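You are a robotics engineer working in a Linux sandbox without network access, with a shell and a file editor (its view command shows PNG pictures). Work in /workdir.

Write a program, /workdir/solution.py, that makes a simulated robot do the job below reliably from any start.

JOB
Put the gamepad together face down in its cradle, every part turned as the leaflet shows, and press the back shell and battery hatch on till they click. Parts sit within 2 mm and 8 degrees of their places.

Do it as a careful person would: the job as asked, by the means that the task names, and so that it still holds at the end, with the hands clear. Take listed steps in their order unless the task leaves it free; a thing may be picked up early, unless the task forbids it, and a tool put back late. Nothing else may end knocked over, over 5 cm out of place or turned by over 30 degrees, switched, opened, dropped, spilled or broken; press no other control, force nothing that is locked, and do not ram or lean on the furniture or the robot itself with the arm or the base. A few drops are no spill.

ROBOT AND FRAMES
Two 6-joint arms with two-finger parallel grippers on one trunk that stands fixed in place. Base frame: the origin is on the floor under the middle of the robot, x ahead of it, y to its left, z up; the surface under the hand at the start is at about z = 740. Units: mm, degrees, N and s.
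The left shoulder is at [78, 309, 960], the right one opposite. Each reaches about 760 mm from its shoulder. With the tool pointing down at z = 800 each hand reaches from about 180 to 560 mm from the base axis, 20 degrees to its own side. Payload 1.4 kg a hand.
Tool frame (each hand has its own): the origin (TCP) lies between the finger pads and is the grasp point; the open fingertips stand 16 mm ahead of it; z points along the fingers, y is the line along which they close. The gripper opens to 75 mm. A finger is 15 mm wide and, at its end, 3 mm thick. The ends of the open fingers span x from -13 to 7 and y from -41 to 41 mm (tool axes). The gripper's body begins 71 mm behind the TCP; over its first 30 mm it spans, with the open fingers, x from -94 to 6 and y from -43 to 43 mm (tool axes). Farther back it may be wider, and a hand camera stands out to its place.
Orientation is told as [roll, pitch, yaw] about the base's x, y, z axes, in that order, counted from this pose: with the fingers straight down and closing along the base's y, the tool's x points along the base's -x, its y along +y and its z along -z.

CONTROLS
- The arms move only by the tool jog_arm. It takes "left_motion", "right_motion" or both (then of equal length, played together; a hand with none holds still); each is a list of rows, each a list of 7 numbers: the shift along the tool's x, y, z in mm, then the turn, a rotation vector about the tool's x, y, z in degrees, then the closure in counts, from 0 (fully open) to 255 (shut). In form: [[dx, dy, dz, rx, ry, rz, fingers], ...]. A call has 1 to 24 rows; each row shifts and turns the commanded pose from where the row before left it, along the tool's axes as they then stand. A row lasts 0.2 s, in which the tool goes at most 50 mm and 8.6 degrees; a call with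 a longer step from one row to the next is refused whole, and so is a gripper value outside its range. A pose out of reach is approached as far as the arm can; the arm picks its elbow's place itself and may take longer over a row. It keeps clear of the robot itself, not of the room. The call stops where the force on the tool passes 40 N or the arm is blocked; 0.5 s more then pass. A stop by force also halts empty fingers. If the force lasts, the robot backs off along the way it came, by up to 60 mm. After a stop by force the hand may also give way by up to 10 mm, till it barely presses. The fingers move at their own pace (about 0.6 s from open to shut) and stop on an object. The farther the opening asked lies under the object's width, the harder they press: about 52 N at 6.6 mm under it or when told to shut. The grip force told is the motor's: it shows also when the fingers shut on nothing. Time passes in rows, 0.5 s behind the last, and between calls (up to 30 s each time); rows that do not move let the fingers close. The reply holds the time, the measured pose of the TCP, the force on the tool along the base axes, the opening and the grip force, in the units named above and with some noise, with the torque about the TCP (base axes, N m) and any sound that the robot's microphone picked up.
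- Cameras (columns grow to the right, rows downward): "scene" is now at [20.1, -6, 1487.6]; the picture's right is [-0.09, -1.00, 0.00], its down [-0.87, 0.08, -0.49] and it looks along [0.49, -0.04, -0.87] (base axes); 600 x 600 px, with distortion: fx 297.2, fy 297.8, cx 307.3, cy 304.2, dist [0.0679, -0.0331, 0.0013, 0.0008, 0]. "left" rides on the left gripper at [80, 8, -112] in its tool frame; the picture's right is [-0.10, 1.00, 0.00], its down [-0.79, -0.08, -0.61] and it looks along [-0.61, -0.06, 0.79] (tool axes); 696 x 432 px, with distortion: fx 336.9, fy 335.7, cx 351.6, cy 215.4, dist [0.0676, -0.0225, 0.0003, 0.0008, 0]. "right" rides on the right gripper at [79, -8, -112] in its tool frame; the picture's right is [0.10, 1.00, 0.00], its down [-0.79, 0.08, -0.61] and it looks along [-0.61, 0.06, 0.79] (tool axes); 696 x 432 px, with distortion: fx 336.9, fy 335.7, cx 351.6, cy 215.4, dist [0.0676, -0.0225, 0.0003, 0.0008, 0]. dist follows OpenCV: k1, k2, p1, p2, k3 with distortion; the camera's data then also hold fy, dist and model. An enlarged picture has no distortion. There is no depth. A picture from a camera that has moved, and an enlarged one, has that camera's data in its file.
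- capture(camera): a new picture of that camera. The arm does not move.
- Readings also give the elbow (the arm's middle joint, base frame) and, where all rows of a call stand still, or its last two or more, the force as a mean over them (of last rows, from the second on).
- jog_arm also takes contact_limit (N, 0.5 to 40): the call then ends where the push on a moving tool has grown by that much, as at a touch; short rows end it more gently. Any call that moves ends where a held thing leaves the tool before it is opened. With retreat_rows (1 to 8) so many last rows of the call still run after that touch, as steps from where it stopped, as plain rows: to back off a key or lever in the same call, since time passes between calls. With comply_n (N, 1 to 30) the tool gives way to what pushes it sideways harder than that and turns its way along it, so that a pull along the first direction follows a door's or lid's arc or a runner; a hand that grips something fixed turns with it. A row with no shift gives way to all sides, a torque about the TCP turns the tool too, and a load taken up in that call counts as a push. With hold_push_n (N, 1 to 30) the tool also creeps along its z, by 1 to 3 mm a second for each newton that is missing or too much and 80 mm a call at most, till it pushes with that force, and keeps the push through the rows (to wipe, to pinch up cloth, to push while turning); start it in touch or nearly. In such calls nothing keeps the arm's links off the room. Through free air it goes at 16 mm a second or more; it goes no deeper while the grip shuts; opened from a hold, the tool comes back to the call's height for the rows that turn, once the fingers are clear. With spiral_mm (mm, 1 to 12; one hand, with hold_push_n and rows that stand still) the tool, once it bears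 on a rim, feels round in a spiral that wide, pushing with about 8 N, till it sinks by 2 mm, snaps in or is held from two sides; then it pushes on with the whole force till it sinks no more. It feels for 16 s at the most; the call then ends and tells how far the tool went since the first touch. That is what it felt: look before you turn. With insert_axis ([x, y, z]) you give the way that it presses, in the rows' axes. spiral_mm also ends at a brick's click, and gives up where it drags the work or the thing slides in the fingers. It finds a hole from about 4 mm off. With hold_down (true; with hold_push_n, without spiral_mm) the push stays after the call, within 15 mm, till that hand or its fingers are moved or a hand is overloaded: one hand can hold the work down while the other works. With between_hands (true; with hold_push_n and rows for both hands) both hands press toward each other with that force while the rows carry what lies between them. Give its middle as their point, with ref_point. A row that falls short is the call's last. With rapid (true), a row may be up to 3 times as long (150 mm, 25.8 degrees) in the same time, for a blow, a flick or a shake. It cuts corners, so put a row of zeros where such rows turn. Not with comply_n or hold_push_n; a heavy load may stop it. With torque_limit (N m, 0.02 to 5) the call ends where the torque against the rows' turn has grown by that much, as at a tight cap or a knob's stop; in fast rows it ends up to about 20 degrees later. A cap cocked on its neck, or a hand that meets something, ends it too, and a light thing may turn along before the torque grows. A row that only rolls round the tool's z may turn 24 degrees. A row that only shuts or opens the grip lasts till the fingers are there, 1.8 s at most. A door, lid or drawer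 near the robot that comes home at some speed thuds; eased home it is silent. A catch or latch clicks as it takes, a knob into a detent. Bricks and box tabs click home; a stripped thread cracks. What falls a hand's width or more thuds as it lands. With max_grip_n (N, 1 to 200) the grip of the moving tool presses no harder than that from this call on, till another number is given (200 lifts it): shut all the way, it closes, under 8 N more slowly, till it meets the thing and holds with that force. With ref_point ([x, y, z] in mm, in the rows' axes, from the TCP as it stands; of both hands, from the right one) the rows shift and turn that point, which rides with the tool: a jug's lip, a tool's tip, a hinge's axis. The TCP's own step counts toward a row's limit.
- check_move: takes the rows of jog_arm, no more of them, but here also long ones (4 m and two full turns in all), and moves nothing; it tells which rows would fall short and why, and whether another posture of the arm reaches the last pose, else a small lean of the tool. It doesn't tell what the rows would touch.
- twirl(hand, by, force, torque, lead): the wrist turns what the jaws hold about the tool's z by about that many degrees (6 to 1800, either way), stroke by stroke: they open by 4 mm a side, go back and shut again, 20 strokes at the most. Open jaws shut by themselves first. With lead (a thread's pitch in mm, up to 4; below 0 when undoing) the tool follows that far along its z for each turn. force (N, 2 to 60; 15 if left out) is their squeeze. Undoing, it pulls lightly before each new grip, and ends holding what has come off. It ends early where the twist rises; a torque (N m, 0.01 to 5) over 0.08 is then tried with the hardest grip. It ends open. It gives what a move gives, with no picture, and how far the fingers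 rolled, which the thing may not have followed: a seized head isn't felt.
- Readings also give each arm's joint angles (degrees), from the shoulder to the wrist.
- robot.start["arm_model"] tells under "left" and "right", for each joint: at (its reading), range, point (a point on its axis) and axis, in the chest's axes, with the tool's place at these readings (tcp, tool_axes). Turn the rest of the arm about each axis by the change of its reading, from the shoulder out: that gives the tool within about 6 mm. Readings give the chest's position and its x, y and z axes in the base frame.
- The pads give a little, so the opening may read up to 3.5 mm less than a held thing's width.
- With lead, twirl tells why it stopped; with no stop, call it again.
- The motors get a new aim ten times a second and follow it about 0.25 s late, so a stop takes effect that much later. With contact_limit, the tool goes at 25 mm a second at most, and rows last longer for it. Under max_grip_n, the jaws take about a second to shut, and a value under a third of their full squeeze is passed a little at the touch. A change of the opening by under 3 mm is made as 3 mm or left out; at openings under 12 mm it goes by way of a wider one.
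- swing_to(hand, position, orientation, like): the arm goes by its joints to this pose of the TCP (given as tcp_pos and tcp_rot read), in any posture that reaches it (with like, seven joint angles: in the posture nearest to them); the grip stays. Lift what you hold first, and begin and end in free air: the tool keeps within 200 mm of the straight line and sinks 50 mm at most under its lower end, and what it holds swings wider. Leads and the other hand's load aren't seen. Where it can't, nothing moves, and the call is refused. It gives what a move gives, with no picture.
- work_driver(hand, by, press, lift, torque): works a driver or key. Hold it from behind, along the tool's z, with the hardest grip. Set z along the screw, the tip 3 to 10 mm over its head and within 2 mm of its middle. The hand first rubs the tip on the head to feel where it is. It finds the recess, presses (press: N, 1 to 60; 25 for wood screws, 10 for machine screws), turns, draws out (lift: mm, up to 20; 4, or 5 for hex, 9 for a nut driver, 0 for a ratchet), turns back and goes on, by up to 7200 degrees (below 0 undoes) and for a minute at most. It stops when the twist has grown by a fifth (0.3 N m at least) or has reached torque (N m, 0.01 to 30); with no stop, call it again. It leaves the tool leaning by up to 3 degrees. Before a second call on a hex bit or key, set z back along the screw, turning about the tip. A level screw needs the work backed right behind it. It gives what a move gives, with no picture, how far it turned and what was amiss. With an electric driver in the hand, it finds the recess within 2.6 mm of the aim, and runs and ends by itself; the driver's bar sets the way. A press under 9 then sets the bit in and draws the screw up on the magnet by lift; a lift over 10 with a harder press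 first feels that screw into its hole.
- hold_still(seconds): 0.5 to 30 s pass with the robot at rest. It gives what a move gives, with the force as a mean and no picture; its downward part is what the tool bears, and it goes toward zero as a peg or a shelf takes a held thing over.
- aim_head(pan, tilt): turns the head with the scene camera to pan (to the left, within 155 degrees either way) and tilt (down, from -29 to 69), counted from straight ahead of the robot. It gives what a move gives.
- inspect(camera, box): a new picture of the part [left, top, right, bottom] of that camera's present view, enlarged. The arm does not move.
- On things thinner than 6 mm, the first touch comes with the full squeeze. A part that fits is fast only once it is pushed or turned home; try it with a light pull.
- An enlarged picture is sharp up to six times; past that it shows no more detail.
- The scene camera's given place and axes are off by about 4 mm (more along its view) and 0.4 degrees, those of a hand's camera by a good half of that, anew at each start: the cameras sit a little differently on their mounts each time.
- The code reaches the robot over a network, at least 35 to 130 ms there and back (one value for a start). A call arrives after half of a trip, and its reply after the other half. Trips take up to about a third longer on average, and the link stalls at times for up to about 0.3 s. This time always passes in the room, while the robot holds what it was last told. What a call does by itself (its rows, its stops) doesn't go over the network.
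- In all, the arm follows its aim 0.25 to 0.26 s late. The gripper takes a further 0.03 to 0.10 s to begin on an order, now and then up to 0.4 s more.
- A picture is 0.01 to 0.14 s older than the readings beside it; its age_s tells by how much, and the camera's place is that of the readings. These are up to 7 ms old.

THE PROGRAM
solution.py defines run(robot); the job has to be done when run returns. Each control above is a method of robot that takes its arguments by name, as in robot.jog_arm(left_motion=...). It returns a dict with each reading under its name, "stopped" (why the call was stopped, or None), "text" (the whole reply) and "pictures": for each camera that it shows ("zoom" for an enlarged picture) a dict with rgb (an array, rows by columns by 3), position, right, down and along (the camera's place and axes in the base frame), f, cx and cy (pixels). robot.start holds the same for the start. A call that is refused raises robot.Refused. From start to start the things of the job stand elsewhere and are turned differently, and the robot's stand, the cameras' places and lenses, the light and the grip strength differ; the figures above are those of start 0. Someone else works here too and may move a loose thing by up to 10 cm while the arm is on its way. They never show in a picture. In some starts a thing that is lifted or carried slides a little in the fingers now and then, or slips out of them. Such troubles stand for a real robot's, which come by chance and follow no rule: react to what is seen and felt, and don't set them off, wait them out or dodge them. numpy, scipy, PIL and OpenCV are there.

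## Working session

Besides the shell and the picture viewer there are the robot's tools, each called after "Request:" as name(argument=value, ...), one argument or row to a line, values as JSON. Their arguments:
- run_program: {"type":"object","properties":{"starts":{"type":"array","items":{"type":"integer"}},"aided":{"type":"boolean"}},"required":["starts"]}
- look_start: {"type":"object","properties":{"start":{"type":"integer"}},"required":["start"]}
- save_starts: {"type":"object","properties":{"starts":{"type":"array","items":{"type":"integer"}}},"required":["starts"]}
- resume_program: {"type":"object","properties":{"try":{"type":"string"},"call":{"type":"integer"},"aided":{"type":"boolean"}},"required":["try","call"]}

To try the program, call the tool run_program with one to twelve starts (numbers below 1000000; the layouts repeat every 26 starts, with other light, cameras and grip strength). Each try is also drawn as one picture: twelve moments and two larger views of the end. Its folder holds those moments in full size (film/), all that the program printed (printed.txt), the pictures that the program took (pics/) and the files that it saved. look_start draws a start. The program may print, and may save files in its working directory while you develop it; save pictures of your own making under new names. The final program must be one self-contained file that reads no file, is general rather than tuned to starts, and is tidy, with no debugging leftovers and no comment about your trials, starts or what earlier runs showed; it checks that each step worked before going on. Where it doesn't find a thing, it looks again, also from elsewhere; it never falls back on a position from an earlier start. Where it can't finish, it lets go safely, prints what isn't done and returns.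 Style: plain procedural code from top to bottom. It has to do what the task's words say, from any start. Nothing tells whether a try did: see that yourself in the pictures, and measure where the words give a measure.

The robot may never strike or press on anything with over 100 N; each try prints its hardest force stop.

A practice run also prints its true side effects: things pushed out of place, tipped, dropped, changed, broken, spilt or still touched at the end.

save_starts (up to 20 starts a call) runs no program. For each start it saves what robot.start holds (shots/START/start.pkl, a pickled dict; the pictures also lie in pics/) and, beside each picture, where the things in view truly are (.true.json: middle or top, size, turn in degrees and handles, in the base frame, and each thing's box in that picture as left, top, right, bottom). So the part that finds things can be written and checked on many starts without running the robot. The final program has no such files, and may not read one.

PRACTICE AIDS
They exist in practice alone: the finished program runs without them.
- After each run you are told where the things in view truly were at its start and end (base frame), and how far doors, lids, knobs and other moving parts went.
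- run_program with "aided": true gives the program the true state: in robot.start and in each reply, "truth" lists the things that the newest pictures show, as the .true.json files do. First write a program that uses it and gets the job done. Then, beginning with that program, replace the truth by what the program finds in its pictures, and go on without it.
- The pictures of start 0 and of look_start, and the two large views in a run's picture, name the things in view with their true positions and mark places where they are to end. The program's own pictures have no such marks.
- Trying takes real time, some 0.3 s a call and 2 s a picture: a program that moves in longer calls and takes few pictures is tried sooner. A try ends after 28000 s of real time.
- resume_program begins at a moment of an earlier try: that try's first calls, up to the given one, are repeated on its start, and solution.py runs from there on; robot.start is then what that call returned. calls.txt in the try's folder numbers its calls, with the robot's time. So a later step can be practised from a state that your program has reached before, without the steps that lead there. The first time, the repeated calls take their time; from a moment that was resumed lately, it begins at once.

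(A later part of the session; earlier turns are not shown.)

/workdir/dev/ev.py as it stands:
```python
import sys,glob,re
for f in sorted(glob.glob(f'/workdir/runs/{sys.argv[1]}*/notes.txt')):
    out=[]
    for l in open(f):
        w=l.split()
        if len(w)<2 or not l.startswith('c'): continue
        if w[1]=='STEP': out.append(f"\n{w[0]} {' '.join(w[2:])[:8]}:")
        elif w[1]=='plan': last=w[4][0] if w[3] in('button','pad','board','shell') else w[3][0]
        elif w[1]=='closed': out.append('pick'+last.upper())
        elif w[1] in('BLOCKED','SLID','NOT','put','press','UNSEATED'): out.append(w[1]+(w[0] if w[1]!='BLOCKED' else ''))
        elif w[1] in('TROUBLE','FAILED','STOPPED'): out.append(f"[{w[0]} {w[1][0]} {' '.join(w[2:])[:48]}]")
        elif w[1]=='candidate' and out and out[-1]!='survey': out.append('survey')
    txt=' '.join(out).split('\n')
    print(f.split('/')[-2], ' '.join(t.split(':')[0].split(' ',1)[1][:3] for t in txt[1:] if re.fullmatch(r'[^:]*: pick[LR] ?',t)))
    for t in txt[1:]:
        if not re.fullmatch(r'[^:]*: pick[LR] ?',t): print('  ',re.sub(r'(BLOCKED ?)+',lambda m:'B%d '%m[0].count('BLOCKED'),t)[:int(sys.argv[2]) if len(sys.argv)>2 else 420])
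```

Request:
run_program(
  starts=[52,67,68,69],
)

```text
start 52: the program ran to its end; ended at 1918 s after 1089 calls; force stops 0; side effects: none; picture: runs/050_start52/film.png
truly, at the start (base frame, mm): pad button middle [373.0, 71.0, 757.0], turned -142.0 degrees; pad button middle [369.0, 248.0, 757.0], turned 126.0 degrees; pad button middle [615.0, 226.0, 757.0], turned 110.0 degrees; home button middle [534.0, -22.0, 757.0], turned 7.0 degrees; pad button middle [505.0, 213.0, 757.0], turned -84.0 degrees; large contact pad middle [550.0, 195.0, 759.0], turned -82.0 degrees; shoulder button middle [637.0, 255.0, 756.0], turned -3.0 degrees; rumble motor middle [397.0, -166.0, 758.0], turned -80.0 degrees; menu button middle [434.0, 247.0, 757.0], turned 6.0 degrees; large contact pad middle [550.0, 125.0, 759.0], turned -102.0 degrees; shoulder button middle [603.0, 87.0, 756.0], turned 79.0 degrees; rumble motor middle [377.0, -230.0, 758.0], turned -138.0 degrees; direction pad middle [510.0, 254.0, 757.0], turned 42.0 degrees; small contact pad middle [615.0, 165.0, 759.0], turned -98.0 degrees; gamepad circuit board middle [600.0, -65.0, 760.0], turned -86.0 degrees; penlight cell middle [444.0, -201.0, 760.0], turned 96.0 degrees
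truly, at the end (base frame, mm): pad button middle [472.0, 30.0, 759.0], turned 127.0 degrees; pad button middle [472.0, 4.0, 759.0], turned -175.0 degrees; home button middle [482.0, -29.0, 759.0], turned -38.0 degrees; shoulder button middle [504.0, -70.0, 765.0], turned -88.0 degrees; menu button middle [467.0, -41.0, 759.0], turned 91.0 degrees; large contact pad middle [472.0, 17.0, 768.0], turned -90.0 degrees; shoulder button middle [503.0, 13.0, 765.0], turned -88.0 degrees; gamepad circuit board middle [469.0, -30.0, 774.0], turned -89.0 degrees; penlight cell middle [480.0, -29.0, 788.0], turned -89.0 degrees; gamepad back shell middle [453.0, -29.0, 779.0], turned -89.0 degrees; battery hatch middle [471.0, -29.0, 790.0], turned 91.0 degrees; purple small plug middle [603.0, 427.0, 749.0], turned 90.0 degrees; green small plug middle [602.0, 503.0, 749.0], turned 90.0 degrees; red flat plug middle [612.0, 465.0, 749.0], turned 90.0 degrees; yellow small plug middle [606.0, 351.0, 749.0], turned 90.0 degrees; blue flat plug middle [614.0, 389.0, 749.0], turned 90.0 degrees
real 2495 cpu 283

start 67: the program ran to its end; ended at 1657 s after 917 calls; force stops 0; side effects: none; picture: runs/050_start67/film.png
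truly, at the start (base frame, mm): pad button middle [367.0, 99.0, 757.0], turned -60.0 degrees; pad button middle [687.0, 321.0, 747.0], turned 53.0 degrees; pad button middle [428.0, 415.0, 757.0], turned 80.0 degrees; home button middle [576.0, 413.0, 757.0], turned 78.0 degrees; pad button middle [455.0, 413.0, 757.0], turned -175.0 degrees; menu button middle [399.0, 401.0, 757.0], turned 55.0 degrees; large contact pad middle [550.0, 345.0, 759.0], turned -82.0 degrees; shoulder button middle [493.0, 339.0, 756.0], turned 1.0 degrees; rumble motor middle [523.0, -117.0, 758.0], turned 103.0 degrees; menu button middle [506.0, 293.0, 757.0], turned -69.0 degrees; large contact pad middle [550.0, 275.0, 759.0], turned -102.0 degrees; shoulder button middle [541.0, 64.0, 756.0], turned 28.0 degrees; rumble motor middle [411.0, -160.0, 758.0], turned 104.0 degrees; direction pad middle [498.0, 411.0, 757.0], turned 151.0 degrees; small contact pad middle [615.0, 315.0, 759.0], turned -98.0 degrees; gamepad circuit board middle [600.0, 85.0, 760.0], turned -86.0 degrees
truly, at the end (base frame, mm): pad button middle [473.0, 179.0, 759.0], turned -49.0 degrees; pad button middle [473.0, 153.0, 759.0], turned 32.0 degrees; pad button middle [460.0, 166.0, 759.0], turned 71.0 degrees; home button middle [481.0, 120.0, 759.0], turned 3.0 degrees; pad button middle [487.0, 166.0, 759.0], turned 46.0 degrees; menu button middle [467.0, 109.0, 759.0], turned -90.0 degrees; large contact pad middle [472.0, 74.0, 768.0], turned -91.0 degrees; shoulder button middle [504.0, 161.0, 765.0], turned -92.0 degrees; direction pad middle [472.0, 74.0, 759.0], turned 89.0 degrees; gamepad circuit board middle [469.0, 120.0, 774.0], turned -91.0 degrees; gamepad back shell middle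 [453.0, 120.0, 779.0], turned -91.0 degrees; battery hatch middle [471.0, 120.0, 790.0], turned -91.0 degrees; yellow small plug middle [606.0, 501.0, 749.0], turned 90.0 degrees
real 2111 cpu 263

start 68: the program ran to its end; ended at 1748 s after 934 calls; force stops 0; side effects: none; picture: runs/050_start68/film.png
truly, at the start (base frame, mm): pad button middle [323.0, 170.0, 747.0], turned 5.0 degrees; pad button middle [360.0, 280.0, 757.0], turned -48.0 degrees; home button middle [546.0, 97.0, 757.0], turned -24.0 degrees; pad button middle [539.0, 365.0, 757.0], turned 19.0 degrees; menu button middle [405.0, 176.0, 757.0], turned -148.0 degrees; large contact pad middle [550.0, 295.0, 759.0], turned -82.0 degrees; shoulder button middle [438.0, 285.0, 756.0], turned 174.0 degrees; rumble motor middle [376.0, 33.0, 758.0], turned -168.0 degrees; menu button middle [446.0, 175.0, 757.0], turned -150.0 degrees; large contact pad middle [550.0, 225.0, 759.0], turned -102.0 degrees; shoulder button middle [581.0, 164.0, 756.0], turned -67.0 degrees; rumble motor middle [379.0, -43.0, 758.0], turned -163.0 degrees; direction pad middle [496.0, 282.0, 757.0], turned 8.0 degrees; small contact pad middle [615.0, 265.0, 759.0], turned -98.0 degrees; gamepad circuit board middle [600.0, 35.0, 760.0], turned -86.0 degrees; penlight cell middle [450.0, -80.0, 758.0], turned -90.0 degrees
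truly, at the end (base frame, mm): pad button middle [473.0, 130.0, 759.0], turned -53.0 degrees; pad button middle [473.0, 104.0, 759.0], turned -2.0 degrees; home button middle [481.0, 70.0, 759.0], turned -12.0 degrees; menu button middle [467.0, 59.0, 759.0], turned -90.0 degrees; shoulder button middle [504.0, 30.0, 765.0], turned -88.0 degrees; menu button middle [467.0, 81.0, 759.0], turned 90.0 degrees; shoulder button middle [504.0, 112.0, 765.0], turned -89.0 degrees; gamepad circuit board middle [469.0, 71.0, 774.0], turned -90.0 degrees; gamepad back shell middle [453.0, 70.0, 779.0], turned -90.0 degrees; battery hatch middle [471.0, 70.0, 790.0], turned -90.0 degrees; yellow small plug middle [606.0, 451.0, 749.0], turned 90.0 degrees; purple small plug middle [603.0, 527.0, 749.0], turned 90.0 degrees; blue flat plug middle [614.0, 489.0, 749.0], turned 90.0 degrees
real 2186 cpu 270

start 69: the program ran to its end; ended at 1476 s after 834 calls; force stops 0; side effects: none; picture: runs/050_start69/film.png
truly, at the start (base frame, mm): pad button middle [261.0, 48.0, 757.0], turned -136.0 degrees; pad button middle [296.0, 347.0, 757.0], turned -59.0 degrees; pad button middle [436.0, 90.0, 757.0], turned -163.0 degrees; home button middle [354.0, 279.0, 757.0], turned -81.0 degrees; pad button middle [534.0, 176.0, 757.0], turned 167.0 degrees; menu button middle [279.0, 121.0, 757.0], turned -141.0 degrees; large contact pad middle [450.0, 295.0, 759.0], turned -82.0 degrees; shoulder button middle [536.0, 360.0, 756.0], turned 75.0 degrees; rumble motor middle [328.0, -256.0, 758.0], turned 31.0 degrees; menu button middle [450.0, 366.0, 757.0], turned 166.0 degrees; large contact pad middle [450.0, 225.0, 759.0], turned -102.0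 degrees; shoulder button middle [492.0, 133.0, 756.0], turned 122.0 degrees; rumble motor middle [581.0, 26.0, 748.0], turned -81.0 degrees; direction pad middle [347.0, 339.0, 757.0], turned 129.0 degrees; small contact pad middle [515.0, 265.0, 759.0], turned -98.0 degrees; gamepad circuit board middle [500.0, 35.0, 760.0], turned -86.0 degrees
truly, at the end (base frame, mm): pad button middle [373.0, 128.0, 759.0], turned -104.0 degrees; pad button middle [373.0, 103.0, 759.0], turned -28.0 degrees; pad button middle [360.0, 115.0, 759.0], turned -159.0 degrees; home button middle [382.0, 70.0, 759.0], turned -24.0 degrees; pad button middle [385.0, 115.0, 759.0], turned 35.0 degrees; menu button middle [367.0, 80.0, 759.0], turned 90.0 degrees; large contact pad middle [373.0, 23.0, 768.0], turned -90.0 degrees; shoulder button middle [403.0, 28.0, 765.0], turned -91.0 degrees; menu button middle [367.0, 58.0, 759.0], turned 90.0 degrees; large contact pad middle [373.0, 116.0, 768.0], turned -90.0 degrees; shoulder button middle [403.0, 110.0, 765.0], turned -90.0 degrees; rumble motor middle [326.0, 133.0, 767.0], turned -90.0 degrees; direction pad middle [373.0, 23.0, 759.0], turned -1.0 degrees; gamepad circuit board middle [369.0, 69.0, 774.0], turned -91.0 degrees; penlight cell middle [361.0, 70.0, 788.0], turned 90.0 degrees; penlight cell middle [380.0, 69.0, 788.0], turned -90.0 degrees
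real 1758 cpu 223
```

```bash
cd /workdir && for s in 52 67 68 69; do echo "== $s"; cat runs/050_start$s/printed.txt | tail -5; done; python3 dev/ev.py 050 200
```

```text
== 52
real 2495 cpu 283
== 67
real 2111 cpu 263
== 68
real 2186 cpu 270
== 69
real 1758 cpu 223
050_start52 yel red pur lar lar mot mot cir cel
   c142 green bu: pickL B1 
   c253 menu but: pickL NOTc270 putc270 pickR 
   c310 menu but: pickL B6 NOTc417 putc417 pickR 
   c458 white bu: pickR SLIDc471 B1 
   c499 directio: pickL B1 
   c541 shoulder: pickL NOTc557 putc557 pickL 
   c595 shoulder: pickL NOTc611 putc611 pickR 
   c739 small pa: pickL SLIDc754 NOTc754 putc754 pickR 
   c907 back she: pickR pressc941 
   c982 cell: pickR B3 
   c1044 hatch: pickR pressc1076
050_start67 yel pur men whi dir sho sho lar lar mot cir cel
   c96 green bu: pickL SLIDc109 
   c121 red butt: pickL NOTc138 putc138 pickL 
   c232 menu but: pickL B1 
   c485 small pa: pickL NOTc500 putc500 pickL 
   c540 motor: pickR NOTc558 putc558 pickL 
   c678 back she: pickR NOTc698 putc698 pickL NOTc719 putc719 pickL pressc756 
   c798 cell: pickR NOTc813 putc813 pickL 
   c851 hatch: pickR NOTc865 putc865 pickL pressc904
050_start68 red pur men whi dir sho lar lar mot mot cir
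   c60 yellow b: pickL SLIDc76 
   c89 green bu: pickR NOTc107 putc107 pickR NOTc131 putc131 pickL 
   c238 menu but: pickL SLIDc256 NOTc256 putc256 pickL NOTc278 putc278 pickL 
   c438 shoulder: pickL NOTc458 putc458 pickL 
   c575 small pa: pickL NOTc589 putc589 pickL 
   c725 back she: pickR pressc758 
   c771 cell: pickR NOTc787 putc787 pickL 
   c831 cell: pickR NOTc847 putc847 pickL 
   c888 hatch: pickR pressc920
050_start69 yel gre red pur men men whi dir sho sho lar lar sma mot cir cel
   c492 motor: pickL NOTc510 putc510 pickL 
   c614 back she: pickR pressc643 
   c656 cell: pickR NOTc675 putc675 pickL B2 
   c792 hatch: pickR pressc821
```

View /workdir/runs/050_start52/film.png

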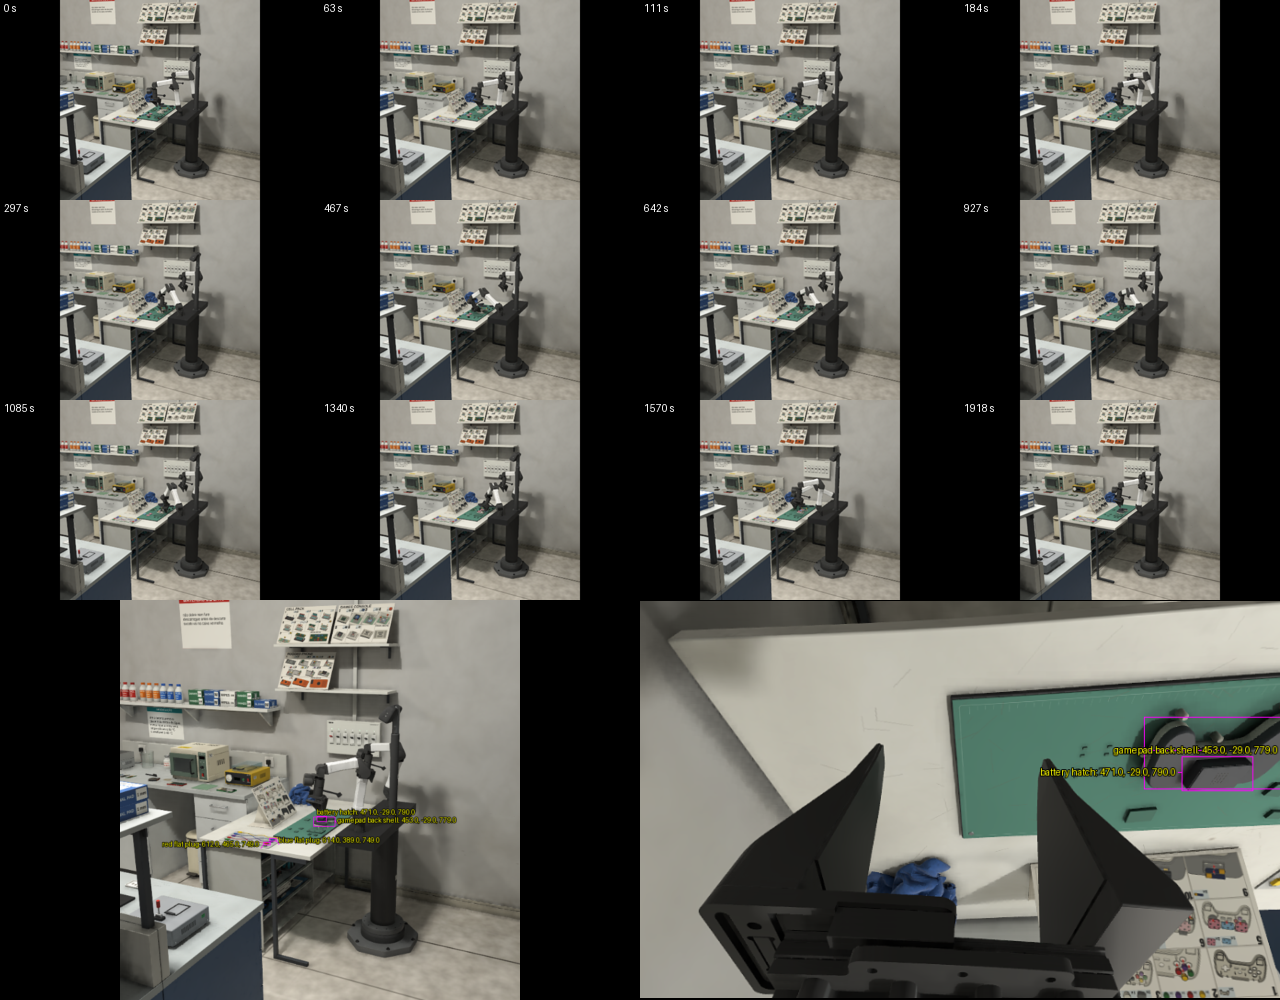

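```bash
cd /workdir && cat src/l_handle.py
```

```text
# ---------------------------------------------------------------- looking at parts with a hand's camera

def surroundings(part=None):
    """The models and poses of everything that may hide a part."""
    bodies = [(FIXTURES, STATION['cradle']), (SHELL, STATION['shell'])]
    bodies += [(other['kind']['model'], STATION['shell'] @ other['pose']) for other in PLACED]
    return bodies + [(other['kind']['model'], other['pose']) for other in LOOSE if other is not part]


def forget(part):
    LOOSE[:] = [other for other in LOOSE if other is not part]


def give_up_on(part):
    MISTAKEN.append((part['name'], part['pose'][:3, 3]))
    if part['handled']:
        LOST.add(part['name'])
    forget(part)


def look_at(robot, part, turn):
    """Bring a hand's camera over a part. Gives that hand."""
    radius = part['kind']['model']['radius']
    return hover(robot, part['pose'][:3, 3], 180 + 1.2 * radius, 15 + radius / 14, turn, part)


def grounded(part, T, view, score):
    """A part's size tells its distance and its tilt only roughly, so set it onto what bears it, on the line
    of sight on which it was last seen. A large part on the shell may rest at any height."""
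    kind, point, sight = part['kind'], T[:3, 3], part['pose'][:3, 3] - part['eye']
    if kind['model']['radius'] > 40 and overlap(STATION['cradle area'], kind, T) > 0.7:
        return T
    ups = (kind['lies'][:, 2] @ kind['symmetries'][:, :3, :3]).reshape(-1, 3) @ T[:3, :3].T
    tilt = np.degrees(np.cross(ups[ups[:, 2].argmax()], [0, 0, 1]))
    highest = widened(obstacle_map(part, False), 1)

    def merit(result):
        aside = norm(np.cross(result[1][:3, 3] - part['eye'], sight)) / norm(sight)
        return result[0] * (1 - 0.01 * abs(result[1][2, 3] - point[2])) * (2 + np.exp(-0.5 * (aside / 4) ** 2))

    if norm(tilt) < 10:
        R = rotation(tilt) @ T[:3, :3]
        flats = [lying_low(kind, R, view, point), lying(kind, R, view, point, highest), lying(kind, R, view, point)]
        fits = [judge(kind, P, view, belief(2, 2, 0.1, 0.2, 0.2, 10), surroundings(part), (8, 4, 2.5))
                for P in {round(P[2, 3]): P for P in flats}.values()]
        _, flat = max(fits, key=merit)
        note('  flat', scores=np.array([f[0] for f in fits]), free=score, tilt=tilt, dz=np.array([f[1][2, 3] - point[2] for f in fits]), chosen=flat[2, 3])
        if max(result[0] for result in fits) > 0.88 * score:
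            return flat
    low, high = lying_low(kind, T[:3, :3], view, point), lying(kind, T[:3, :3], view, point, highest)
    return sorted([low, T, high], key=lambda P: P[2, 3])[1]


def examine(robot, hand, part, doubt, first_look=True):
    """Find a loose part, up to `doubt` mm from where it is thought to be. Tells how clearly it was seen.
    A poor match widens the search to other ways in which it may lie."""
    kind, point = part['kind'], part['pose'][:3, 3]
    view = snap(robot, hand, point, kind['model']['radius'] + doubt + 2)

    def best_with(rotations):
        poses = [part['pose']]
        for R in rotations:
            high, low = lying(kind, R, view, point), lying_low(kind, R, view, point)
            poses += [high] + [low] * int(high[2, 3] - low[2, 3] > 4)
        return recognise(kind, view, poses, doubt, 3, surroundings(part))

    unmoved = recognise(kind, view, [part['pose']], 2.5, 3, surroundings(part))
    score, T = ranked([best_with(kind['lies'] if first_look else []), unmoved])[0]
    note('  unmoved', score=unmoved[0], best=score)
    if score < 0.5 and kind['model']['radius'] < 27:
        other_score, P = best_with(kind['tumbled' if first_look else 'lies'])
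        note('  tumbled', score=score, other=other_score)
        score, T = (other_score, P) if other_score > 1.1 * score else (score, T)
    if score > 0.3 and kind['model']['radius'] < 12 and T[2, 2] > 0.9:
        # From above, a button on its head has the outline of an upright one, but more edges within it.
        other_score, P = recognise(kind, view, [T @ frame(spin(0, 180))], 3, 3, surroundings(part))
        if 1.07 * other_score * coverage(kind['model'], P, view) > score * coverage(kind['model'], T, view):
            note('  inverted', score=score, other=other_score)
            score, T = other_score, P
    if score > 0.3:
        T = grounded(part, T, view, score)
    score *= credit(part['name'], T, part['handled'] or part['name'] in LOST)
    note('examine', part['name'], view=view, items=[(kind['model'], T)], score=score, off=offset(T, part['pose']), T=T, up=T[2, :3])
    if score > 0.3:
        part.update(pose=T, eye=view['pose'][:3, 3])
    return score


def find(robot, name, seat, troubles):
    """A loose part of this kind, seen from close by, or None. One that is unclear, or has twice eluded the
    fingers, is taken only if no better one turns up. After each trouble it is looked at from another side."""
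    doubtful = []
    for attempt in range(10):
        parts = [part for part in LOOSE if part['name'] == name]
        if parts:
            part = min(parts, key=lambda p: norm(p['pose'][:3, 3] - seat[:3, 3]) - 1000 * p['handled'])
            for turn in np.roll([0, 45, -45, 90, -90], -troubles)[:2]:
                score = examine(robot, look_at(robot, part, turn), part, 14)
                if score > (0.3 if part['handled'] else 0.45) and part['misses'] < 2:
                    return part
                if score > 0.3:
                    doubtful.append((score, dict(part, misses=0)))
            give_up_on(part)
        if attempt > 2 and doubtful:
            LOOSE.append(ranked(doubtful)[0][1])
            return LOOSE[-1]
        if attempt % 3 == 0:
            survey(robot, usual_views(robot), [other for other in KINDS if missing(other) > 0])
        else:
            views = usual_views(robot) if attempt % 3 == 1 else hand_views(robot, 30 * (-1) ** attempt)
            survey(robot, views, [name], name in LOST)
    return None


def cross_turn(view, T, others):
    """By how much the direction pad's cross is turned from a pose that fits its disc."""
    prior = belief(0.1, 0.1, 0.1, 0.2, 0.2, 3, axes=T[:3, :3])
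    fits = [fit(CROSS, T @ at(yaw=yaw), [view], prior, others, (6, 3), gap=3) for yaw in range(-42, 48, 6)]
    P, support, _ = max(fits, key=lambda f: f[1])
    note('  cross', view=view, items=[(CROSS, P)], supports=np.array([f[1] for f in fits]), turn=rotvec((inv(T) @ P)[:3, :3])[2])
    return at(yaw=rotvec((inv(T) @ P)[:3, :3])[2] if support > 0.3 else 0)


def locate_held(view, hand, others=()):
    """Measure how the held part sits in the fingers. What the picture cannot tell is taken from how it was
    gripped, unless it has clearly slid. Tells whether the part was seen."""
    part, T = ARMS[hand]['held'], tool_pose(hand)
    if ARMS[hand]['opening'] < part['width'] - 5:
        raise Failure(f'the {part["name"]} slipped out of the fingers')
    kind, last = part['kind'], T @ part['in_hand']
    factor = reduction(kind['model'], pixels_per_mm(view, last[:3, 3]))
    small, pinch, reaches = reduced(view, factor), at(*carry(T, PINCH)), (2 * factor + 1, factor + 2, 2.5)
    firm, loose = (belief(*spreads, axes=T[:3, :3], pivot=pinch[:3, 3] - last[:3, 3])
                   for spreads in ((1.3, 0.5, 1.3, 0.8, 2, 0.8), (1.5, 0.6, 2, 1.5, 6, 1.5)))
    starts = [last, slide(kind['model'], last, small, 1.5, others)[0]]
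    score, P = ranked(judge(kind, P, view, firm, others, reaches, T @ part['gripped']) for P in starts)[0]
    turned = [pinch @ frame(rotation(angle * T[:3, 1])) @ inv(pinch) @ last for angle in (0, -10, 10, -22, 22)]
    results = ranked(judge(kind, slide(kind['model'], Q, small, 8, others)[0], small, loose, others) for Q in turned)
    free_score, Q = ranked(judge(kind, Q, view, loose, others, reaches) for _, Q in results[:2])[0]
    note('held', view=view, items=[(kind['model'], P), (kind['model'], Q)], score=score, off=offset(inv(T) @ P, part['gripped']), free=free_score, slid=offset(inv(T) @ Q, part['gripped']))
    if free_score > 1.4 * score + 0.05 and score < 0.7 * part['clarity']:
        score, P, part['gripped'] = free_score, Q, inv(T) @ Q
        note('SLID')
    if score > 0.2:
        turn = cross_turn(view, P, others) if part['name'] == 'direction pad' else at()
        part.update(in_hand=inv(T) @ P @ turn, gripped=part['gripped'] @ turn, clarity=score)
    return score > 0.2


def level_shell():
    """The front shell where it was last seen. It has some play in its cradle, but stays flat."""
    return shifted(STATION['cradle'], offset(STATION['shell'], STATION['cradle']) * [1, 1, 0, 0, 0, 1])


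def locate_base(view, doubt, others):
    """Refine the pose of the front shell, on the back shell once that is on."""
    model, local, hiding = SHELL, at(), [(part['kind']['model'], STATION['shell'] @ part['pose']) for part in PLACED]
    for k, part in enumerate(PLACED):
        if part['name'] == 'back shell':
            model, local, hiding = part['kind']['model'], part['pose'], hiding[k + 1:]
    expected, prior, others = level_shell() @ local, belief(1.5, 1.5, 1.2, 0.5, 0.5, 0.3), hiding + others
    scale = pixels_per_mm(view, expected[:3, 3])
    starts = [expected, slide(model, expected, view, 2 + 2 * doubt, others, max(1, round(scale / 3)))[0]]
    fits = [fit(model, T, [view], prior, others, (max(0.8 * scale, 4), 4, 2.5), expected) for T in starts]
    T, support, _ = max(fits, key=lambda f: f[1])
    note('base', view=view, items=[(model, T)], support=support, off=offset(T, expected), total=offset(T @ inv(local), STATION['cradle']))
    if support > 0.25:
        STATION['shell'] = T @ inv(local)


# ---------------------------------------------------------------- picking and placing

def held_pose(hand):
    return tool_pose(hand) @ ARMS[hand]['held']['in_hand']


def widest_gap(grasp, width, heights):
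    """How far to open the fingers for a grasp: as wide as leaves them well clear of everything."""
    for spare, margin in ((12, 2), (9, 2), (6, 0)):
        if lift_needed(widened(heights, margin), grasp, TIP_POINTS, gap_for(width, spare))[0] < 0:
            return gap_for(width, spare)
    return gap_for(width, 4.5)


def pick(robot, part, seat):
    """Grip a part and lift it. Gives the hand, and the effort planned for seating the part as it is held, if
    that can be done."""
    kind = part['kind']
    for look in range(5):
        hand, grasp, width, planned = plan(part, seat, 0.8 + 0.8 * look ** 2)
        change = offset(raised(grasp, HOVER), tool_pose(hand))
        if look and norm(change[:3]) < 10 and norm(change[3:]) < 17:
            break
        TRIED.append((hand, grasp))
        visit(robot, hand, raised(grasp, HOVER), part)
        TRIED.pop()
        set_fingers(robot, hand, 75)
        if examine(robot, hand, part, 5, False) < 0.2:
            raise Failure(f'the {part["name"]} is not where it was')
    else:
        raise Failure(f'no grasp of the {part["name"]} was settled on')
    arm, weights = ARMS[hand], np.array([0.4, 0.4, 0.4, 0.05, 0.05, 0.05])
    TRIED.append((hand, grasp))
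    set_fingers(robot, hand, widest_gap(grasp, width, obstacle_map(part)))
    glide(robot, hand, [raised(grasp, 20), raised(grasp, 14)], 6, learn=True)
    line_up(robot, hand, raised(grasp, 14), PINCH, weights / 2, 2)
    glide(robot, hand, [on_arc(hand, grasp, 2.5)], 4, learn=True)
    for _ in range(3):
        angle = line_up(robot, hand, grasp, PINCH, weights, 2)
        if angle < 0.15:
            break
        dip(robot, hand, angle)
    note('before closing', view=snap(robot, hand, part['pose'][:3, 3], kind['model']['radius'] + 5), items=[(kind['model'], part['pose'])], off=offset(tool_pose(hand), grasp), gap=arm['opening'])
    if (tool_pose(hand) - grasp)[2, 3] > 2.5:
        raise Failure(f'the fingers met something on their way to the {part["name"]}')
    nominal, actual = inv(grasp) @ part['pose'], inv(tool_pose(hand)) @ part['pose']
    gripped = shifted(nominal, offset(actual, nominal) * [1, 0, 1, 0, 1, 0])
    set_fingers(robot, hand, 0, max_grip_n=kind['force'])
    note('closed', arm['opening'], width, force=arm['reply'][hand + '_grip_force'])
    part.update(in_hand=gripped, gripped=gripped, width=width, clarity=1)
    if abs(arm['opening'] - width) > 2.6:
        part['misses'] += arm['opening'] < 3
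        let_go(robot, hand, part)
        raise Failure(f'the fingers did not close on the {part["name"]}')
    forget(part)
    arm['held'], part['handled'] = part, True
    rise(robot, hand, HOVER)
    return hand, planned if check_held(robot, hand) else None


def check_held(robot, hand):
    radius = ARMS[hand]['held']['kind']['model']['radius']
    return locate_held(snap(robot, hand, held_pose(hand)[:3, 3], radius + 8), hand)


def let_go(robot, hand, part):
    """Open the fingers just enough, and take them straight up. If they cannot open then, they are wedged in
    something that has come up with them: set that back, and leave it with a narrower gap."""
    arm, low = ARMS[hand], tool_pose(hand)
    if arm['held']:
        part['pose'], arm['held'] = held_pose(hand), None
        LOOSE.append(part)
    gap = gap_for(max(part['width'], arm['opening']), 3.5)
    for narrower in (0, 3.1):
        if narrower:
            note('WEDGED')
            glide(robot, hand, [low], 4)
        set_fingers(robot, hand, gap - narrower, rows=3)
        rise(robot, hand, HOVER)
        set_fingers(robot, hand, 75)
        if arm['opening'] > 65:
            return


def sink(robot, hand, level_of, lift):
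    """Lower the held part straight down till it is `lift` over a pose, or will go no further."""
    for _ in range(3):
        way = held_pose(hand)[2, 3] - level_of[2, 3] - lift
        note('  sink', way)
        if way < 0.7:
            return
        glide(robot, hand, [raised(tool_pose(hand), -min(way, 12))], 2.5)


def put_down(robot, hand, seat):
    """Lay the held part on the mat so that it can be gripped better."""
    part = ARMS[hand]['held']
    poses, rests, _ = stopovers(part, seat)
    leans = frame(rotation(np.outer(TILTS, part['in_hand'][1, :3])))
    poses = poses[:, None, None] @ part['kind']['symmetries'][:, None] @ leans
    costs, lifts = held_effort(hand, poses, 12)
    costs += rests.clip(0, 100)[:, None, None] + TILT_COSTS + 0.2 * lifts
    k = np.unravel_index(costs.argmin(), costs.shape)
    if np.isinf(costs[k]):
        raise Failure(f'there is no place to put the {part["name"]} down')
    pose, lift = poses[k], max(lifts[k], MAT + 0.3 - carry(poses[k], part['kind']['skin'])[:, 2].min())
    note('put down', cost=costs[k], pose=pose, lift=lift, tilt=TILTS[k[2]])
    visit(robot, hand, raised(pose, lift + 12) @ inv(part['in_hand']))
    check_held(robot, hand)
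    sink(robot, hand, pose, lift)
    let_go(robot, hand, part)


def observe(robot, hand, seat, doubt):
    """Measure the held part and the shell in one picture. Tells whether the part was seen. The back shell
    hides too much of the front shell, which then counts as being where it was last seen."""
    model, T = ARMS[hand]['held']['kind']['model'], held_pose(hand)
    view = snap(robot, hand, [T[:3, 3], (STATION['shell'] @ seat)[:3, 3]], max(model['radius'] + 6, 22))
    if ARMS[hand]['held']['name'] != 'back shell':
        locate_base(view, doubt, [(model, T)])
    seen = locate_held(view, hand, surroundings()[1:])
    note('observed', offset(held_pose(hand), STATION['shell'] @ seat))
    return seen


def has_slid(part, in_hand, shift, turn):
    change = offset(part['in_hand'], in_hand)
    return norm(change[:3]) > shift or norm(change[3:]) > turn


def approach(robot, hand, seat, planned):
    """Bring the held part over its place, turned the way that suits the hand best. Gives that place and how
    far over it the part has to be let go, or None if the part sits in the fingers much worse than planned."""
    part = ARMS[hand]['held']
    kind, seats = part['kind'], seat @ part['kind']['symmetries']
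    for _ in range(3):
        STATION['shell'], in_hand = level_shell(), part['in_hand']
        tools = STATION['shell'] @ seats @ inv(in_hand)
        costs, lifts = held_effort(hand, STATION['shell'] @ seats, kind['drop'] + 2)
        costs += poor_view(tools)
        k = costs.argmin()
        note('insert', part['name'], cost=costs[k], lift=lifts[k], q=joints_for(hand, tools[k]), slant=slant(tools[k]))
        TRIED.extend((hand, T) for T in (tools if np.isinf(costs[k]) else [tools[k]]))
        if costs[k] > planned + 6:
            break
        visit(robot, hand, raised(tools[k], kind['entry'] + 12))
        if not observe(robot, hand, seats[k], 2):
            break
        if not has_slid(part, in_hand, 2, 6):
            return seats[k], lifts[k]
        TRIED.pop()
    return None


def insert(robot, hand, seat, lift):
    """Lower the held part into its place, given in the shell's frame, and let it go. Tells whether it went in."""
    part = ARMS[hand]['held']
    kind, entry, in_hand = part['kind'], part['kind']['entry'], part['in_hand']
    ahead, lever = tool_pose(hand)[:2, :3] @ SIGHT, np.radians(kind['lever'])
    weights = np.array([1, 1, 1, 0.1 + lever / 3, 0.1 + lever / 3, 0.02 + lever])
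    tip = inv(seat)[:3, :3] @ [0, 0, kind['skin'][:, 2].min()]
    axes = np.array([ahead, ahead[::-1] * [-1, 1]]) / norm(ahead)
    asides = [(0, 0), (0, 0), (1.2, 0), (-1.2, 0), (0, 1), (0, -1)] @ axes

    def goal(height):
        return at(*aside, height) @ STATION['shell'] @ seat @ inv(part['in_hand'])

    for attempt, aside in enumerate(asides):
        glide(robot, hand, [goal(entry + 8), on_arc(hand, goal(entry), 4.5)], 4, learn=True)
        for _ in range(2):
            observe(robot, hand, seat, 0.7)
            if has_slid(part, in_hand, 3.5, 12):
                return False
            angle = line_up(robot, hand, goal(entry), carry(part['in_hand'], tip), weights)
        dip(robot, hand, angle + 0.2)
        note('dipped', offset(held_pose(hand), STATION['shell'] @ seat))
        sink(robot, hand, STATION['shell'] @ seat, lift)
        observe(robot, hand, seat, 0.7)
        *beside, height = (held_pose(hand) - STATION['shell'] @ seat)[:3, 3]
        if height < max(lift + 1.5, entry - 3, kind['proud'] + 1) and norm(beside) < 1.5 + 0.4 * attempt:
            let_go(robot, hand, part)
            return True
        note('BLOCKED', beside=norm(beside), height=height)
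        rise(robot, hand, 10)
        if height > max(entry, lift) + 3.5:
            break
    return False


def check_seat(robot, hand, part, seat):
    """Whether a part that was let go lies in its place."""
    kind = part['kind']
    view = snap(robot, hand, (STATION['shell'] @ seat)[:3, 3], max(kind['model']['radius'] + 8, 22))
    locate_base(view, 1, [(kind['model'], STATION['shell'] @ seat)])
    place = min(STATION['shell'] @ seat @ kind['symmetries'], key=lambda P: norm(offset(P, part['pose'])[3:]))
    others, prior = surroundings(part), belief(1, 1, 0.1, 0.5, 0.5, 3)
    score, T = recognise(kind, view, [place, raised(place, 4)], 6, 1, others)
    levelled = frame(place[:3, :3], on_level(view, project(view, T[:3, 3]), place[2, 3])[0])
    fits = [judge(kind, P, view, prior, others, reaches, place)
            for P in (place, levelled) for reaches in ((10, 5, 2.5), (4, 2.5))]
    home_score, P = ranked(fits)[0]
    note('SEAT', part['name'], view=view, items=[(kind['model'], P)], score=home_score, off=offset(P, place), free=score, free_off=offset(T, place))
    part['pose'] = T
    return home_score > max(0.72 * score, 0.2) and norm(offset(P, place)[:3]) < 1.3


def is_seated(robot, hand, part, seat):
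    """Check a part from where the hand is. A doubt is settled from two other sides, which have to agree."""
    def from_side(turn):
        return check_seat(robot, look_at(robot, dict(part, pose=STATION['shell'] @ seat), turn), part, seat)

    return check_seat(robot, hand, part, seat) or all(from_side(turn) for turn in (-40, 40))


def press(robot, point):
    """Press straight down on a point with shut fingertips till something snaps in. Tells whether it did."""
    leaning = np.array([tool(point, yaw, pitch) for yaw in range(-180, 180, 15) for pitch in range(-30, 35, 5)])
    tools, maps = leaning @ at(-1.5, 0, -16), clearance_maps(obstacle_map())
    efforts = {hand: effort(hand, tools, 0, 3, 0, maps) for hand in SIDE}
    hand = min(SIDE, key=lambda hand: efforts[hand][0].min())
    arm, k = ARMS[hand], efforts[hand][0].argmin()
    if np.isinf(efforts[hand][0][k]):
        return False
    T = raised(tools[k], efforts[hand][1][k])
    note('press', hand, cost=efforts[hand][0][k], lift=efforts[hand][1][k], q=joints_for(hand, T), lean=np.degrees(np.arcsin(T[2, :2])))
    visit(robot, hand, raised(T, 25))
    set_fingers(robot, hand, 0, max_grip_n=15)
    glide(robot, hand, [raised(T, 10)], 5)
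    line_up(robot, hand, raised(T, 10), PINCH, np.array([0.4, 0.4, 0.4, 0.05, 0.05, 0.05]), 2)
    glide(robot, hand, [raised(T, -1)], 3)
    checkpoint('touch')
    for force in (20, 25, 30, 30):
        if not snapped():
            down = -read_pose(arm['reply'], hand)[2, :3]
            command(robot, hand, [inverse(hand, arm['aim'])] * 20, hold_push_n=force, insert_axis=down.tolist())
            note('pushed', force, tool=tool_pose(hand))
            arm['astray'] = True
    rise(robot, hand, HOVER if steer(robot, hand, way_up(hand, HOVER)[-1]) else 110)
    note('risen', tool=tool_pose(hand))
    set_fingers(robot, hand, 75)
    return snapped()


def snapped():
    """Whether the last that was heard of a catch in this step was its snapping in."""
    return next(('snap' in sound for sound in SOUNDS[::-1] if 'snap' in sound or 'pop' in sound), False)


def recover(robot):
    """After a mishap: raise the hands, and note where a part that has slipped out should lie."""
    for hand, arm in ARMS.items():
        part = arm['held']
        if arm['astray']:
            steer(robot, hand, arm['motors'])
        if part:
            set_fingers(robot, hand, 0, rows=4)
        if part and arm['opening'] < part['width'] - 5:
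            part['pose'], arm['held'] = held_pose(hand), None
            part['pose'][2, 3] += lift_needed(obstacle_map(), part['pose'], part['kind']['skin'])[0]
            LOOSE.append(part)
        if tool_pose(hand)[2, 3] < PLATE + 70:
            with contextlib.suppress(Failure):
                rise(robot, hand, HOVER)
        if not arm['held']:
            set_fingers(robot, hand, 75)


def holding():
    return [hand for hand in SIDE if ARMS[hand]['held']]


def seat_part(robot, part, seat):
    """Pick a part up and put it into its place. Tells whether it is there."""
    hand, planned = pick(robot, part, STATION['shell'] @ seat)
    place = planned and approach(robot, hand, seat, planned)
    if not place or not insert(robot, hand, *place):
        return False
    if part['kind']['crown']:
        checkpoint('lying' + part['name'][:4])
        return press(robot, carry(STATION['shell'] @ seat, part['kind']['crown']))
    return is_seated(robot, hand, part, seat)


def fit_part(robot, name, seat):
    """Find a part and put it into its place; where that goes wrong, begin again."""
    del TRIED[:], SOUNDS[:]
    troubles = 0
    for _ in range(14):
        STATION['shell'] = level_shell()
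        try:
            for hand in holding():
                put_down(robot, hand, STATION['shell'] @ seat)
            part = find(robot, name, STATION['shell'] @ seat, troubles)
            if not part:
                break
            done = seat_part(robot, part, seat)
            note('SEATED' if done else 'NOT DONE')
        except Failure as trouble:  # note
            note('TROUBLE', trouble)
            troubles += 1
            recover(robot)
            done = KINDS[name]['crown'] and snapped() and not holding()
        if done:
            forget(part)
            PLACED.append(dict(part, pose=seat))
            return
    raise Failure(f'the {name} could not be fitted')


def review(robot, placed):
    """Look at a placed part again, since fitting its neighbours may have unseated it. If so, it is loose again."""
    part = dict(placed, pose=STATION['shell'] @ placed['pose'])
    PLACED[:] = [other for other in PLACED if other is not placed]
    LOOSE.append(part)
    try:
        seated = is_seated(robot, look_at(robot, part, 0), part, placed['pose'])
    except Failure:
        recover(robot)
        seated = True
    note('REVIEWED' if seated else 'UNSEATED', part['name'])
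    if seated:
        forget(part)
        PLACED.append(placed)


def pending(steps):
    return [(name, seat) for name, seat in steps if not any(np.allclose(part['pose'], seat) for part in PLACED)]


def fit_layer(robot, layer):
    """Fit a layer's parts in turn, then check them all and fit again those that are out of place."""
    for _ in range(3):
        for name, seat in pending(layer):
            checkpoint(str(len(PLACED)))
            note('STEP', name)
            fit_part(robot, name, seat)
        checkpoint('review' + str(len(PLACED)))
        for placed in PLACED[-len(layer):-1]:
            review(robot, placed)
        if not pending(layer):
            return
    raise Failure('the parts do not stay in their places')
```

```bash
cd /workdir && cp -r src src_050 && python3 dev/final.py && cp solution.py dev/clean_050.py && python3 -c "import ast;ast.parse(open('solution.py').read())" && wc -l solution.py && grep -n "note(\|checkpoint(\|open(\|pickle\|truth" solution.py; cat src/e_parts.py
```

```text
unused globals: set()
2249 lines
2248 solution.py
# ---------------------------------------------------------------- the parts

# Each part's frame has the front shell's axes when the part is in its place.
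COLOURS = dict(mat=(70, 110, 95), yellow=(200, 173, 38), green=(52, 110, 55), red=(156, 50, 45), purple=(90, 62, 123),
               white=(195, 197, 180), grey=(118, 123, 121), black=(52, 55, 53), pink=(180, 134, 144),
               blue=(130, 168, 190), slate=(52, 55, 57), board=(30, 73, 48), navy=(36, 46, 70), gold=(122, 102, 42),
               ochre=(160, 133, 32), label=(86, 88, 84))
BAY, BACK_TOP = -2, 12.4


def button(colour):
    return shape([solid(lathe(0, 0, [(3.47, -7.05), (5.2, -5), (5.2, 1)]), colour),
                  solid(lathe(0, 0, [(6.6, 0), (6.6, 6.45), (6.05, 7)]), colour)])


def menu_button():
    return shape([solid(block((0, 0, -1.55), (4.9, 11.9, 9.1), 1.28), 'grey'),
                  solid(block((0, 0, 3.4), (8.95, 14.97, 6.8), 0.7), 'grey')])


def direction_pad(disc_drawn=True):
    arms = [solid(block((0, 0, -2), size, 1.29), 'black') for size in ((25.8, 8.65, 10), (8.65, 25.8, 10))]
    return shape(arms + [solid(lathe(0, 0, [(15.47, 0), (15.47, 6.4), (14.85, 7)]), 'black', disc_drawn)])


def shoulder_button():
    return shape([prism(rectangle(-2, 0, 8.04, 26, 0.87), -6.48, 6.48, 'black'),
                  solid(block((3.9, 0, 0), (3.8, 25.7, 12.7), 1.6), 'black')],
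                 [ring(-3, 0, 2.04, 6.48), ring(-3, 0, 2.04, -6.48, -1)])


def contact_pad(outline, colour, holes, dots, radius):
    return shape([prism(outline, -2.5, 2.5, colour)], [ring(x, y, radius, 2.5) for x, y in dots] +
                 [ring(x, y, 2.11, 2.5 * up, up) for x, y in holes for up in (1, -1)])


def motor():
    weight, disc = block((-13.26, 0, 2.4), (5.44, 12, 6.65), 2.44), lathe(0, 0, [(7, 8), (7, 9.35)], 20)
    return shape([solid(block((0, 0, 0), (18.1, 18.04, 15.9), 2.7), 'black'), solid(weight, 'gold'),
                  solid(disc @ spin(1, 90).T, 'label'), prism(rectangle(0, 0, 12.04, 12.04), 7, 8, 'label')])


def circuit_board():
    board = prism(rectangle(0, 0, 50, 128, 3.3), -1.6, 0, 'board')
    board['edges'] = board['edges'][board['edges'][:, [2, 5]].min(1) == 0]
    tops = ((-21.95, 0, 6, 23.8, 3.7, 'white'), (20.85, 0, 7, 17.7, 3.2, None), (0, 0, 13.9, 13.9, 1.55, 'black'),
            (3, -35, 13.95, 18, 1.9, None))
    return shape([board] + [prism(rectangle(*top[:4]), -0.5, *top[4:]) for top in tops],
                 [ring(-20.5, y, 2.38, 0) for y in (30, -30)])


def wall(length, thickness, bottom, eaves, ridge):
    """The corners of a gabled wall that runs along y."""
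    profile = (thickness / 2, bottom), (thickness / 2, eaves), (0.1, ridge)
    return np.array([(side * x, end * length / 2, z) for side in (1, -1) for x, z in profile for end in (1, -1)])


def back_shell():
    rings = [level(inset(OUTLINE, step), z) for step, z in ((0.15, 0), (0.15, 9.2), (1, 11.2), (2.3, BACK_TOP))]
    solids = [solid(np.vstack([r[lobe] for r in rings]), 'slate', drawn=False) for lobe in LOBES]
    solids.append(solid(carry(at(BAY), wall(51.2, 2.7, BACK_TOP, 19, 19.6))))
    lines = [loft(rings)]
    for side in (1, -1):
        solids += [solid(carry(at(BAY + side * 17.6), wall(53, 2.1, BACK_TOP, 19.4, 20.5))),
                   solid(carry(at(BAY, side * 26.6, 0, 90), wall(37.3, 2.1, BACK_TOP, 19.4, 20.5)))]
        lines += [line(level(cross(BAY + side * 8.9, -side * 18.35, 3.62, 0.97), BACK_TOP + 0.15)),
                  line(level(rectangle(BAY + side * 8.9, side * 18.35, 1.94, 7.24), BACK_TOP + 0.15))]
    return shape(solids, lines)


def cell():
    profiles = (([(6.3, -24.46), (7.08, -23.7), (7.08, 9.44)], 'navy'), ([(2.7, 23), (2.7, 25.25)], None),
                ([(7.08, 9.44), (7.08, 23.7), (6.3, 24.46)], 'ochre'))
    return shape([solid(lathe(0, 0, profile) @ spin(0, -90).T, colour) for profile, colour in profiles])


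def hatch():
    profile = (0, -8.4), (0, 7.95), (0.9, 8.4)
    body = np.vstack([level(rectangle(0, 0, 41.9 - bevel, 59.9 - bevel), z) for bevel, z in profile])
    return shape([solid(body, 'slate')], [line(level(rectangle(0, y, 20, 1.36), 8.6)) for y in (-6, -2, 2, 6)])


def turns(axis, count):
    return spin(axis, np.arange(count) * 360 / count)


def distinct(rotations, symmetries):
    """Leave out the rotations after which a symmetric part looks the same."""
    kept = {}
    for R in np.reshape(rotations, (-1, 3, 3)):
        kept.setdefault(min(tuple(same.round(2).ravel()) for same in R @ symmetries), R)
    return np.array(list(kept.values()))


def grip(centre, axes, width, slack=2.5, cost=0):
    """Ways to pinch a part: where, along which axis, how wide it is there, how much higher the pinch
    may lie, and how unwelcome it is."""
    return [np.r_[centre, axis, width, slack, cost] for axis in axes]


def describe(model, colour, grips, symmetries, rests, entry, drop, lever, force=12, proud=0, crown=None):
    """A kind of part. rests: the axes on which it can stand; entry: height over its place at which it
    meets its guides; drop: from how high it may be let go; lever: distance of the guides from its middle;
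    force: of the grip; proud: how high it stands till it is pressed home; crown: where to press it."""
    grips = np.array(grips)
    closing = grips[:, 3:6]
    across = np.cross(closing, [0.36, 0.48, 0.8])
    across = np.where(abs(closing[:, 2:]) < 0.5, np.cross(closing, [0, 0, 1]), across)
    across /= norm(across)[:, None]
    R = np.stack([across, closing, np.cross(across, closing)], -1)[:, None] @ turns(1, 72)
    standing = dict(zip(('+z', '-z', '+y', '-y', '+x', '-x'), [*spin(0, [0, 180, 90, -90]), *spin(1, [-90, 90])]))
    lies = distinct([turns(2, 24) @ standing[up] for up in rests.split()], symmetries)
    tumbled = distinct([turns(2, 24) @ spin(0, tilt) @ R for tilt in (45, 90, 135) for R in turns(2, 8)], symmetries)
    spacing = max(2, model['radius'] / 9)
    skin = [(*surface(piece, spacing), piece['colour']) for piece in model['solids']]
    grasps = frame(R, grips[:, None, :3] - R @ PINCH).reshape(-1, 4, 4)
    weights = np.array([10, 10, 10, 1])
    tree = cKDTree((grasps * weights).reshape(-1, 16))
    twins = np.array([tree.query((S @ grasps * weights).reshape(-1, 16))[1] for S in frame(symmetries)])
    width, slack, cost = np.repeat(grips[:, 6:], 72, axis=0).T
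    return dict(model=model, colour=colour, grasps=grasps, twins=twins, width=width, slack=slack, cost=cost,
                symmetries=frame(symmetries), lies=lies, tumbled=tumbled, entry=entry, drop=drop, lever=lever,
                force=force, proud=proud, crown=crown,
                skin=np.vstack([s[0] for s in skin]), normals=np.vstack([s[1] for s in skin]),
                tints=np.vstack([np.tile(COLOURS.get(s[2], (0, 0, 0)), (len(s[0]), 1)) for s in skin]))


def catalogue():
    x, y, z = ([axis, -axis] for axis in np.eye(3))
    round_, one, all_ways = turns(2, 24)[:, 0], turns(2, 1), '+z -z +y -y +x -x'
    corners, dots = list(itertools.product((15, -15), repeat=2)), [(13, 0), (-13, 0), (0, 13), (0, -13)]
    large = contact_pad(rectangle(0, 0, 40, 40, 7), 'pink', corners, dots, 3.2)
    small = contact_pad(rectangle(0, 0, 29, 42, 4), 'blue', [(8.5, 16), (8.5, -16)],
                        [(7.5, 0), (-7.5, 11), (-7.5, -11)], 2.8)
    board_grips = sum((grip((0, k, 0.3), x, 50, 1, abs(k) / 20) for k in (0, 20, -20)), [])
    kinds = {
        'back shell': describe(
            back_shell(), 'slate', grip((BAY, 0, 17), x, 37.3, 1.5) + grip((BAY, 0, 17), y, 55.3, 1.5),
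            one, '+z', entry=3, drop=0, lever=70, force=30, proud=2, crown=(BAY - 8.9, 0, BACK_TOP)),
        'circuit board': describe(
            circuit_board(), 'board', board_grips + grip((-22, 0, 3), y, 23.8, 2, 1.5),
            one, '+z', entry=6.5, drop=2, lever=35, force=20),
        'hatch': describe(
            hatch(), 'slate', grip((0, 0, 3), x, 41.9, 3) + grip((0, 0, 3), y, 59.9, 3),
            turns(2, 2), '+z', entry=8, drop=0, lever=30, force=20, proud=2, crown=(0, 0, 8.6)),
        'large pad': describe(
            large, 'pink', grip((0, 0, 0), x + y, 40, 2),
            turns(2, 4), '+z -z', entry=5, drop=1.5, lever=21, force=8),
        'small pad': describe(
            small, 'blue', grip((0, 0, 0), x, 29, 2) + grip((0, 0, 0), y, 42, 2),
            one, '+z -z', entry=5, drop=1.5, lever=18, force=8),
        'cell': describe(
            cell(), 'navy', grip((0, 0, 0), turns(1, 24)[:, 0], 14.2, 1.5) + grip((0, 0.4, 0), y, 49.7, 3, 0.5),
            turns(1, 24), '+z +y', entry=7.5, drop=4, lever=20),
        'direction pad': describe(
            direction_pad(), 'black', grip((0, 0, 3.5), round_, 31),
            turns(2, 4), '+z -z', entry=7.1, drop=3, lever=13),
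        'shoulder button': describe(
            shoulder_button(), 'black', grip((0, 0, 0), x, 11.8, 5) + grip((-1, 0, 0), y, 26, 5),
            turns(0, 2), all_ways, entry=10, drop=4, lever=10),
        'motor': describe(
            motor(), 'black', grip((0, 0, 1), y, 18, 4) + grip((0, 0, 0), z, 16, 4) + grip((-3.2, 0, 2), x, 25.7, 2, 3),
            one, '+z -z +y -y -x', entry=4, drop=1.5, lever=9),
        'menu button': describe(
            menu_button(), 'grey',
            grip((0, 0, 3.4), x, 9) + grip((0, 0, 3.4), y, 15) + grip((0, 0, 0.35), z, 12.9, 1.5, 2),
            turns(2, 2), all_ways, entry=6.1, drop=2.5, lever=6)}
    for colour in ('yellow', 'green', 'red', 'purple', 'white'):
        kinds[colour + ' button'] = describe(
            button(colour), colour, grip((0, 0, 3.5), round_, 13.2) + grip((0, 0, 0), z, 14, 1, 3),
            turns(2, 24), '+z -z +y', entry=7, drop=3, lever=0)
    # The direction pad's cross shows under its disc only in a slanting view.
    pad = kinds['direction pad']
    pad['cost'] = pad['cost'] + 20 * np.maximum(abs(pad['grasps'][:, 2, :3] @ SIGHT) - 0.62, 0)
    return kinds


KINDS, CROSS = catalogue(), direction_pad(disc_drawn=False)

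# The parts and their places in the leaflet's order. Each layer is checked before the next one covers it.
LAYERS = [[('yellow button', at(13, 46)), ('green button', at(0, 59)), ('red button', at(0, 33)),
           ('purple button', at(-13, 46)), ('menu button', at(-6, 11)), ('menu button', at(-6, -11)),
           ('white button', at(9, 0)), ('direction pad', at(0, -46)),
           ('shoulder button', at(30.5, 41, 6.5)), ('shoulder button', at(30.5, -41, 6.5))],
          [('large pad', at(0, 46, 9.5)), ('large pad', at(0, -46, 9.5)), ('small pad', at(1.5, 0, 9.5)),
           ('motor', at(-43, 63, 8)), ('motor', at(-43, -63, 8))],
          [('circuit board', at(-4, 0, 13.6))],
          [('back shell', at(0, 0, 9))],
          [('cell', at(BAY + 8.9, 0.4, 9 + BACK_TOP + 7.1, 180)), ('cell', at(BAY - 8.9, -0.4, 9 + BACK_TOP + 7.1))],
          [('hatch', at(BAY, 0, 9 + BACK_TOP + 8.4))]]
STEPS = sum(LAYERS, [])
```

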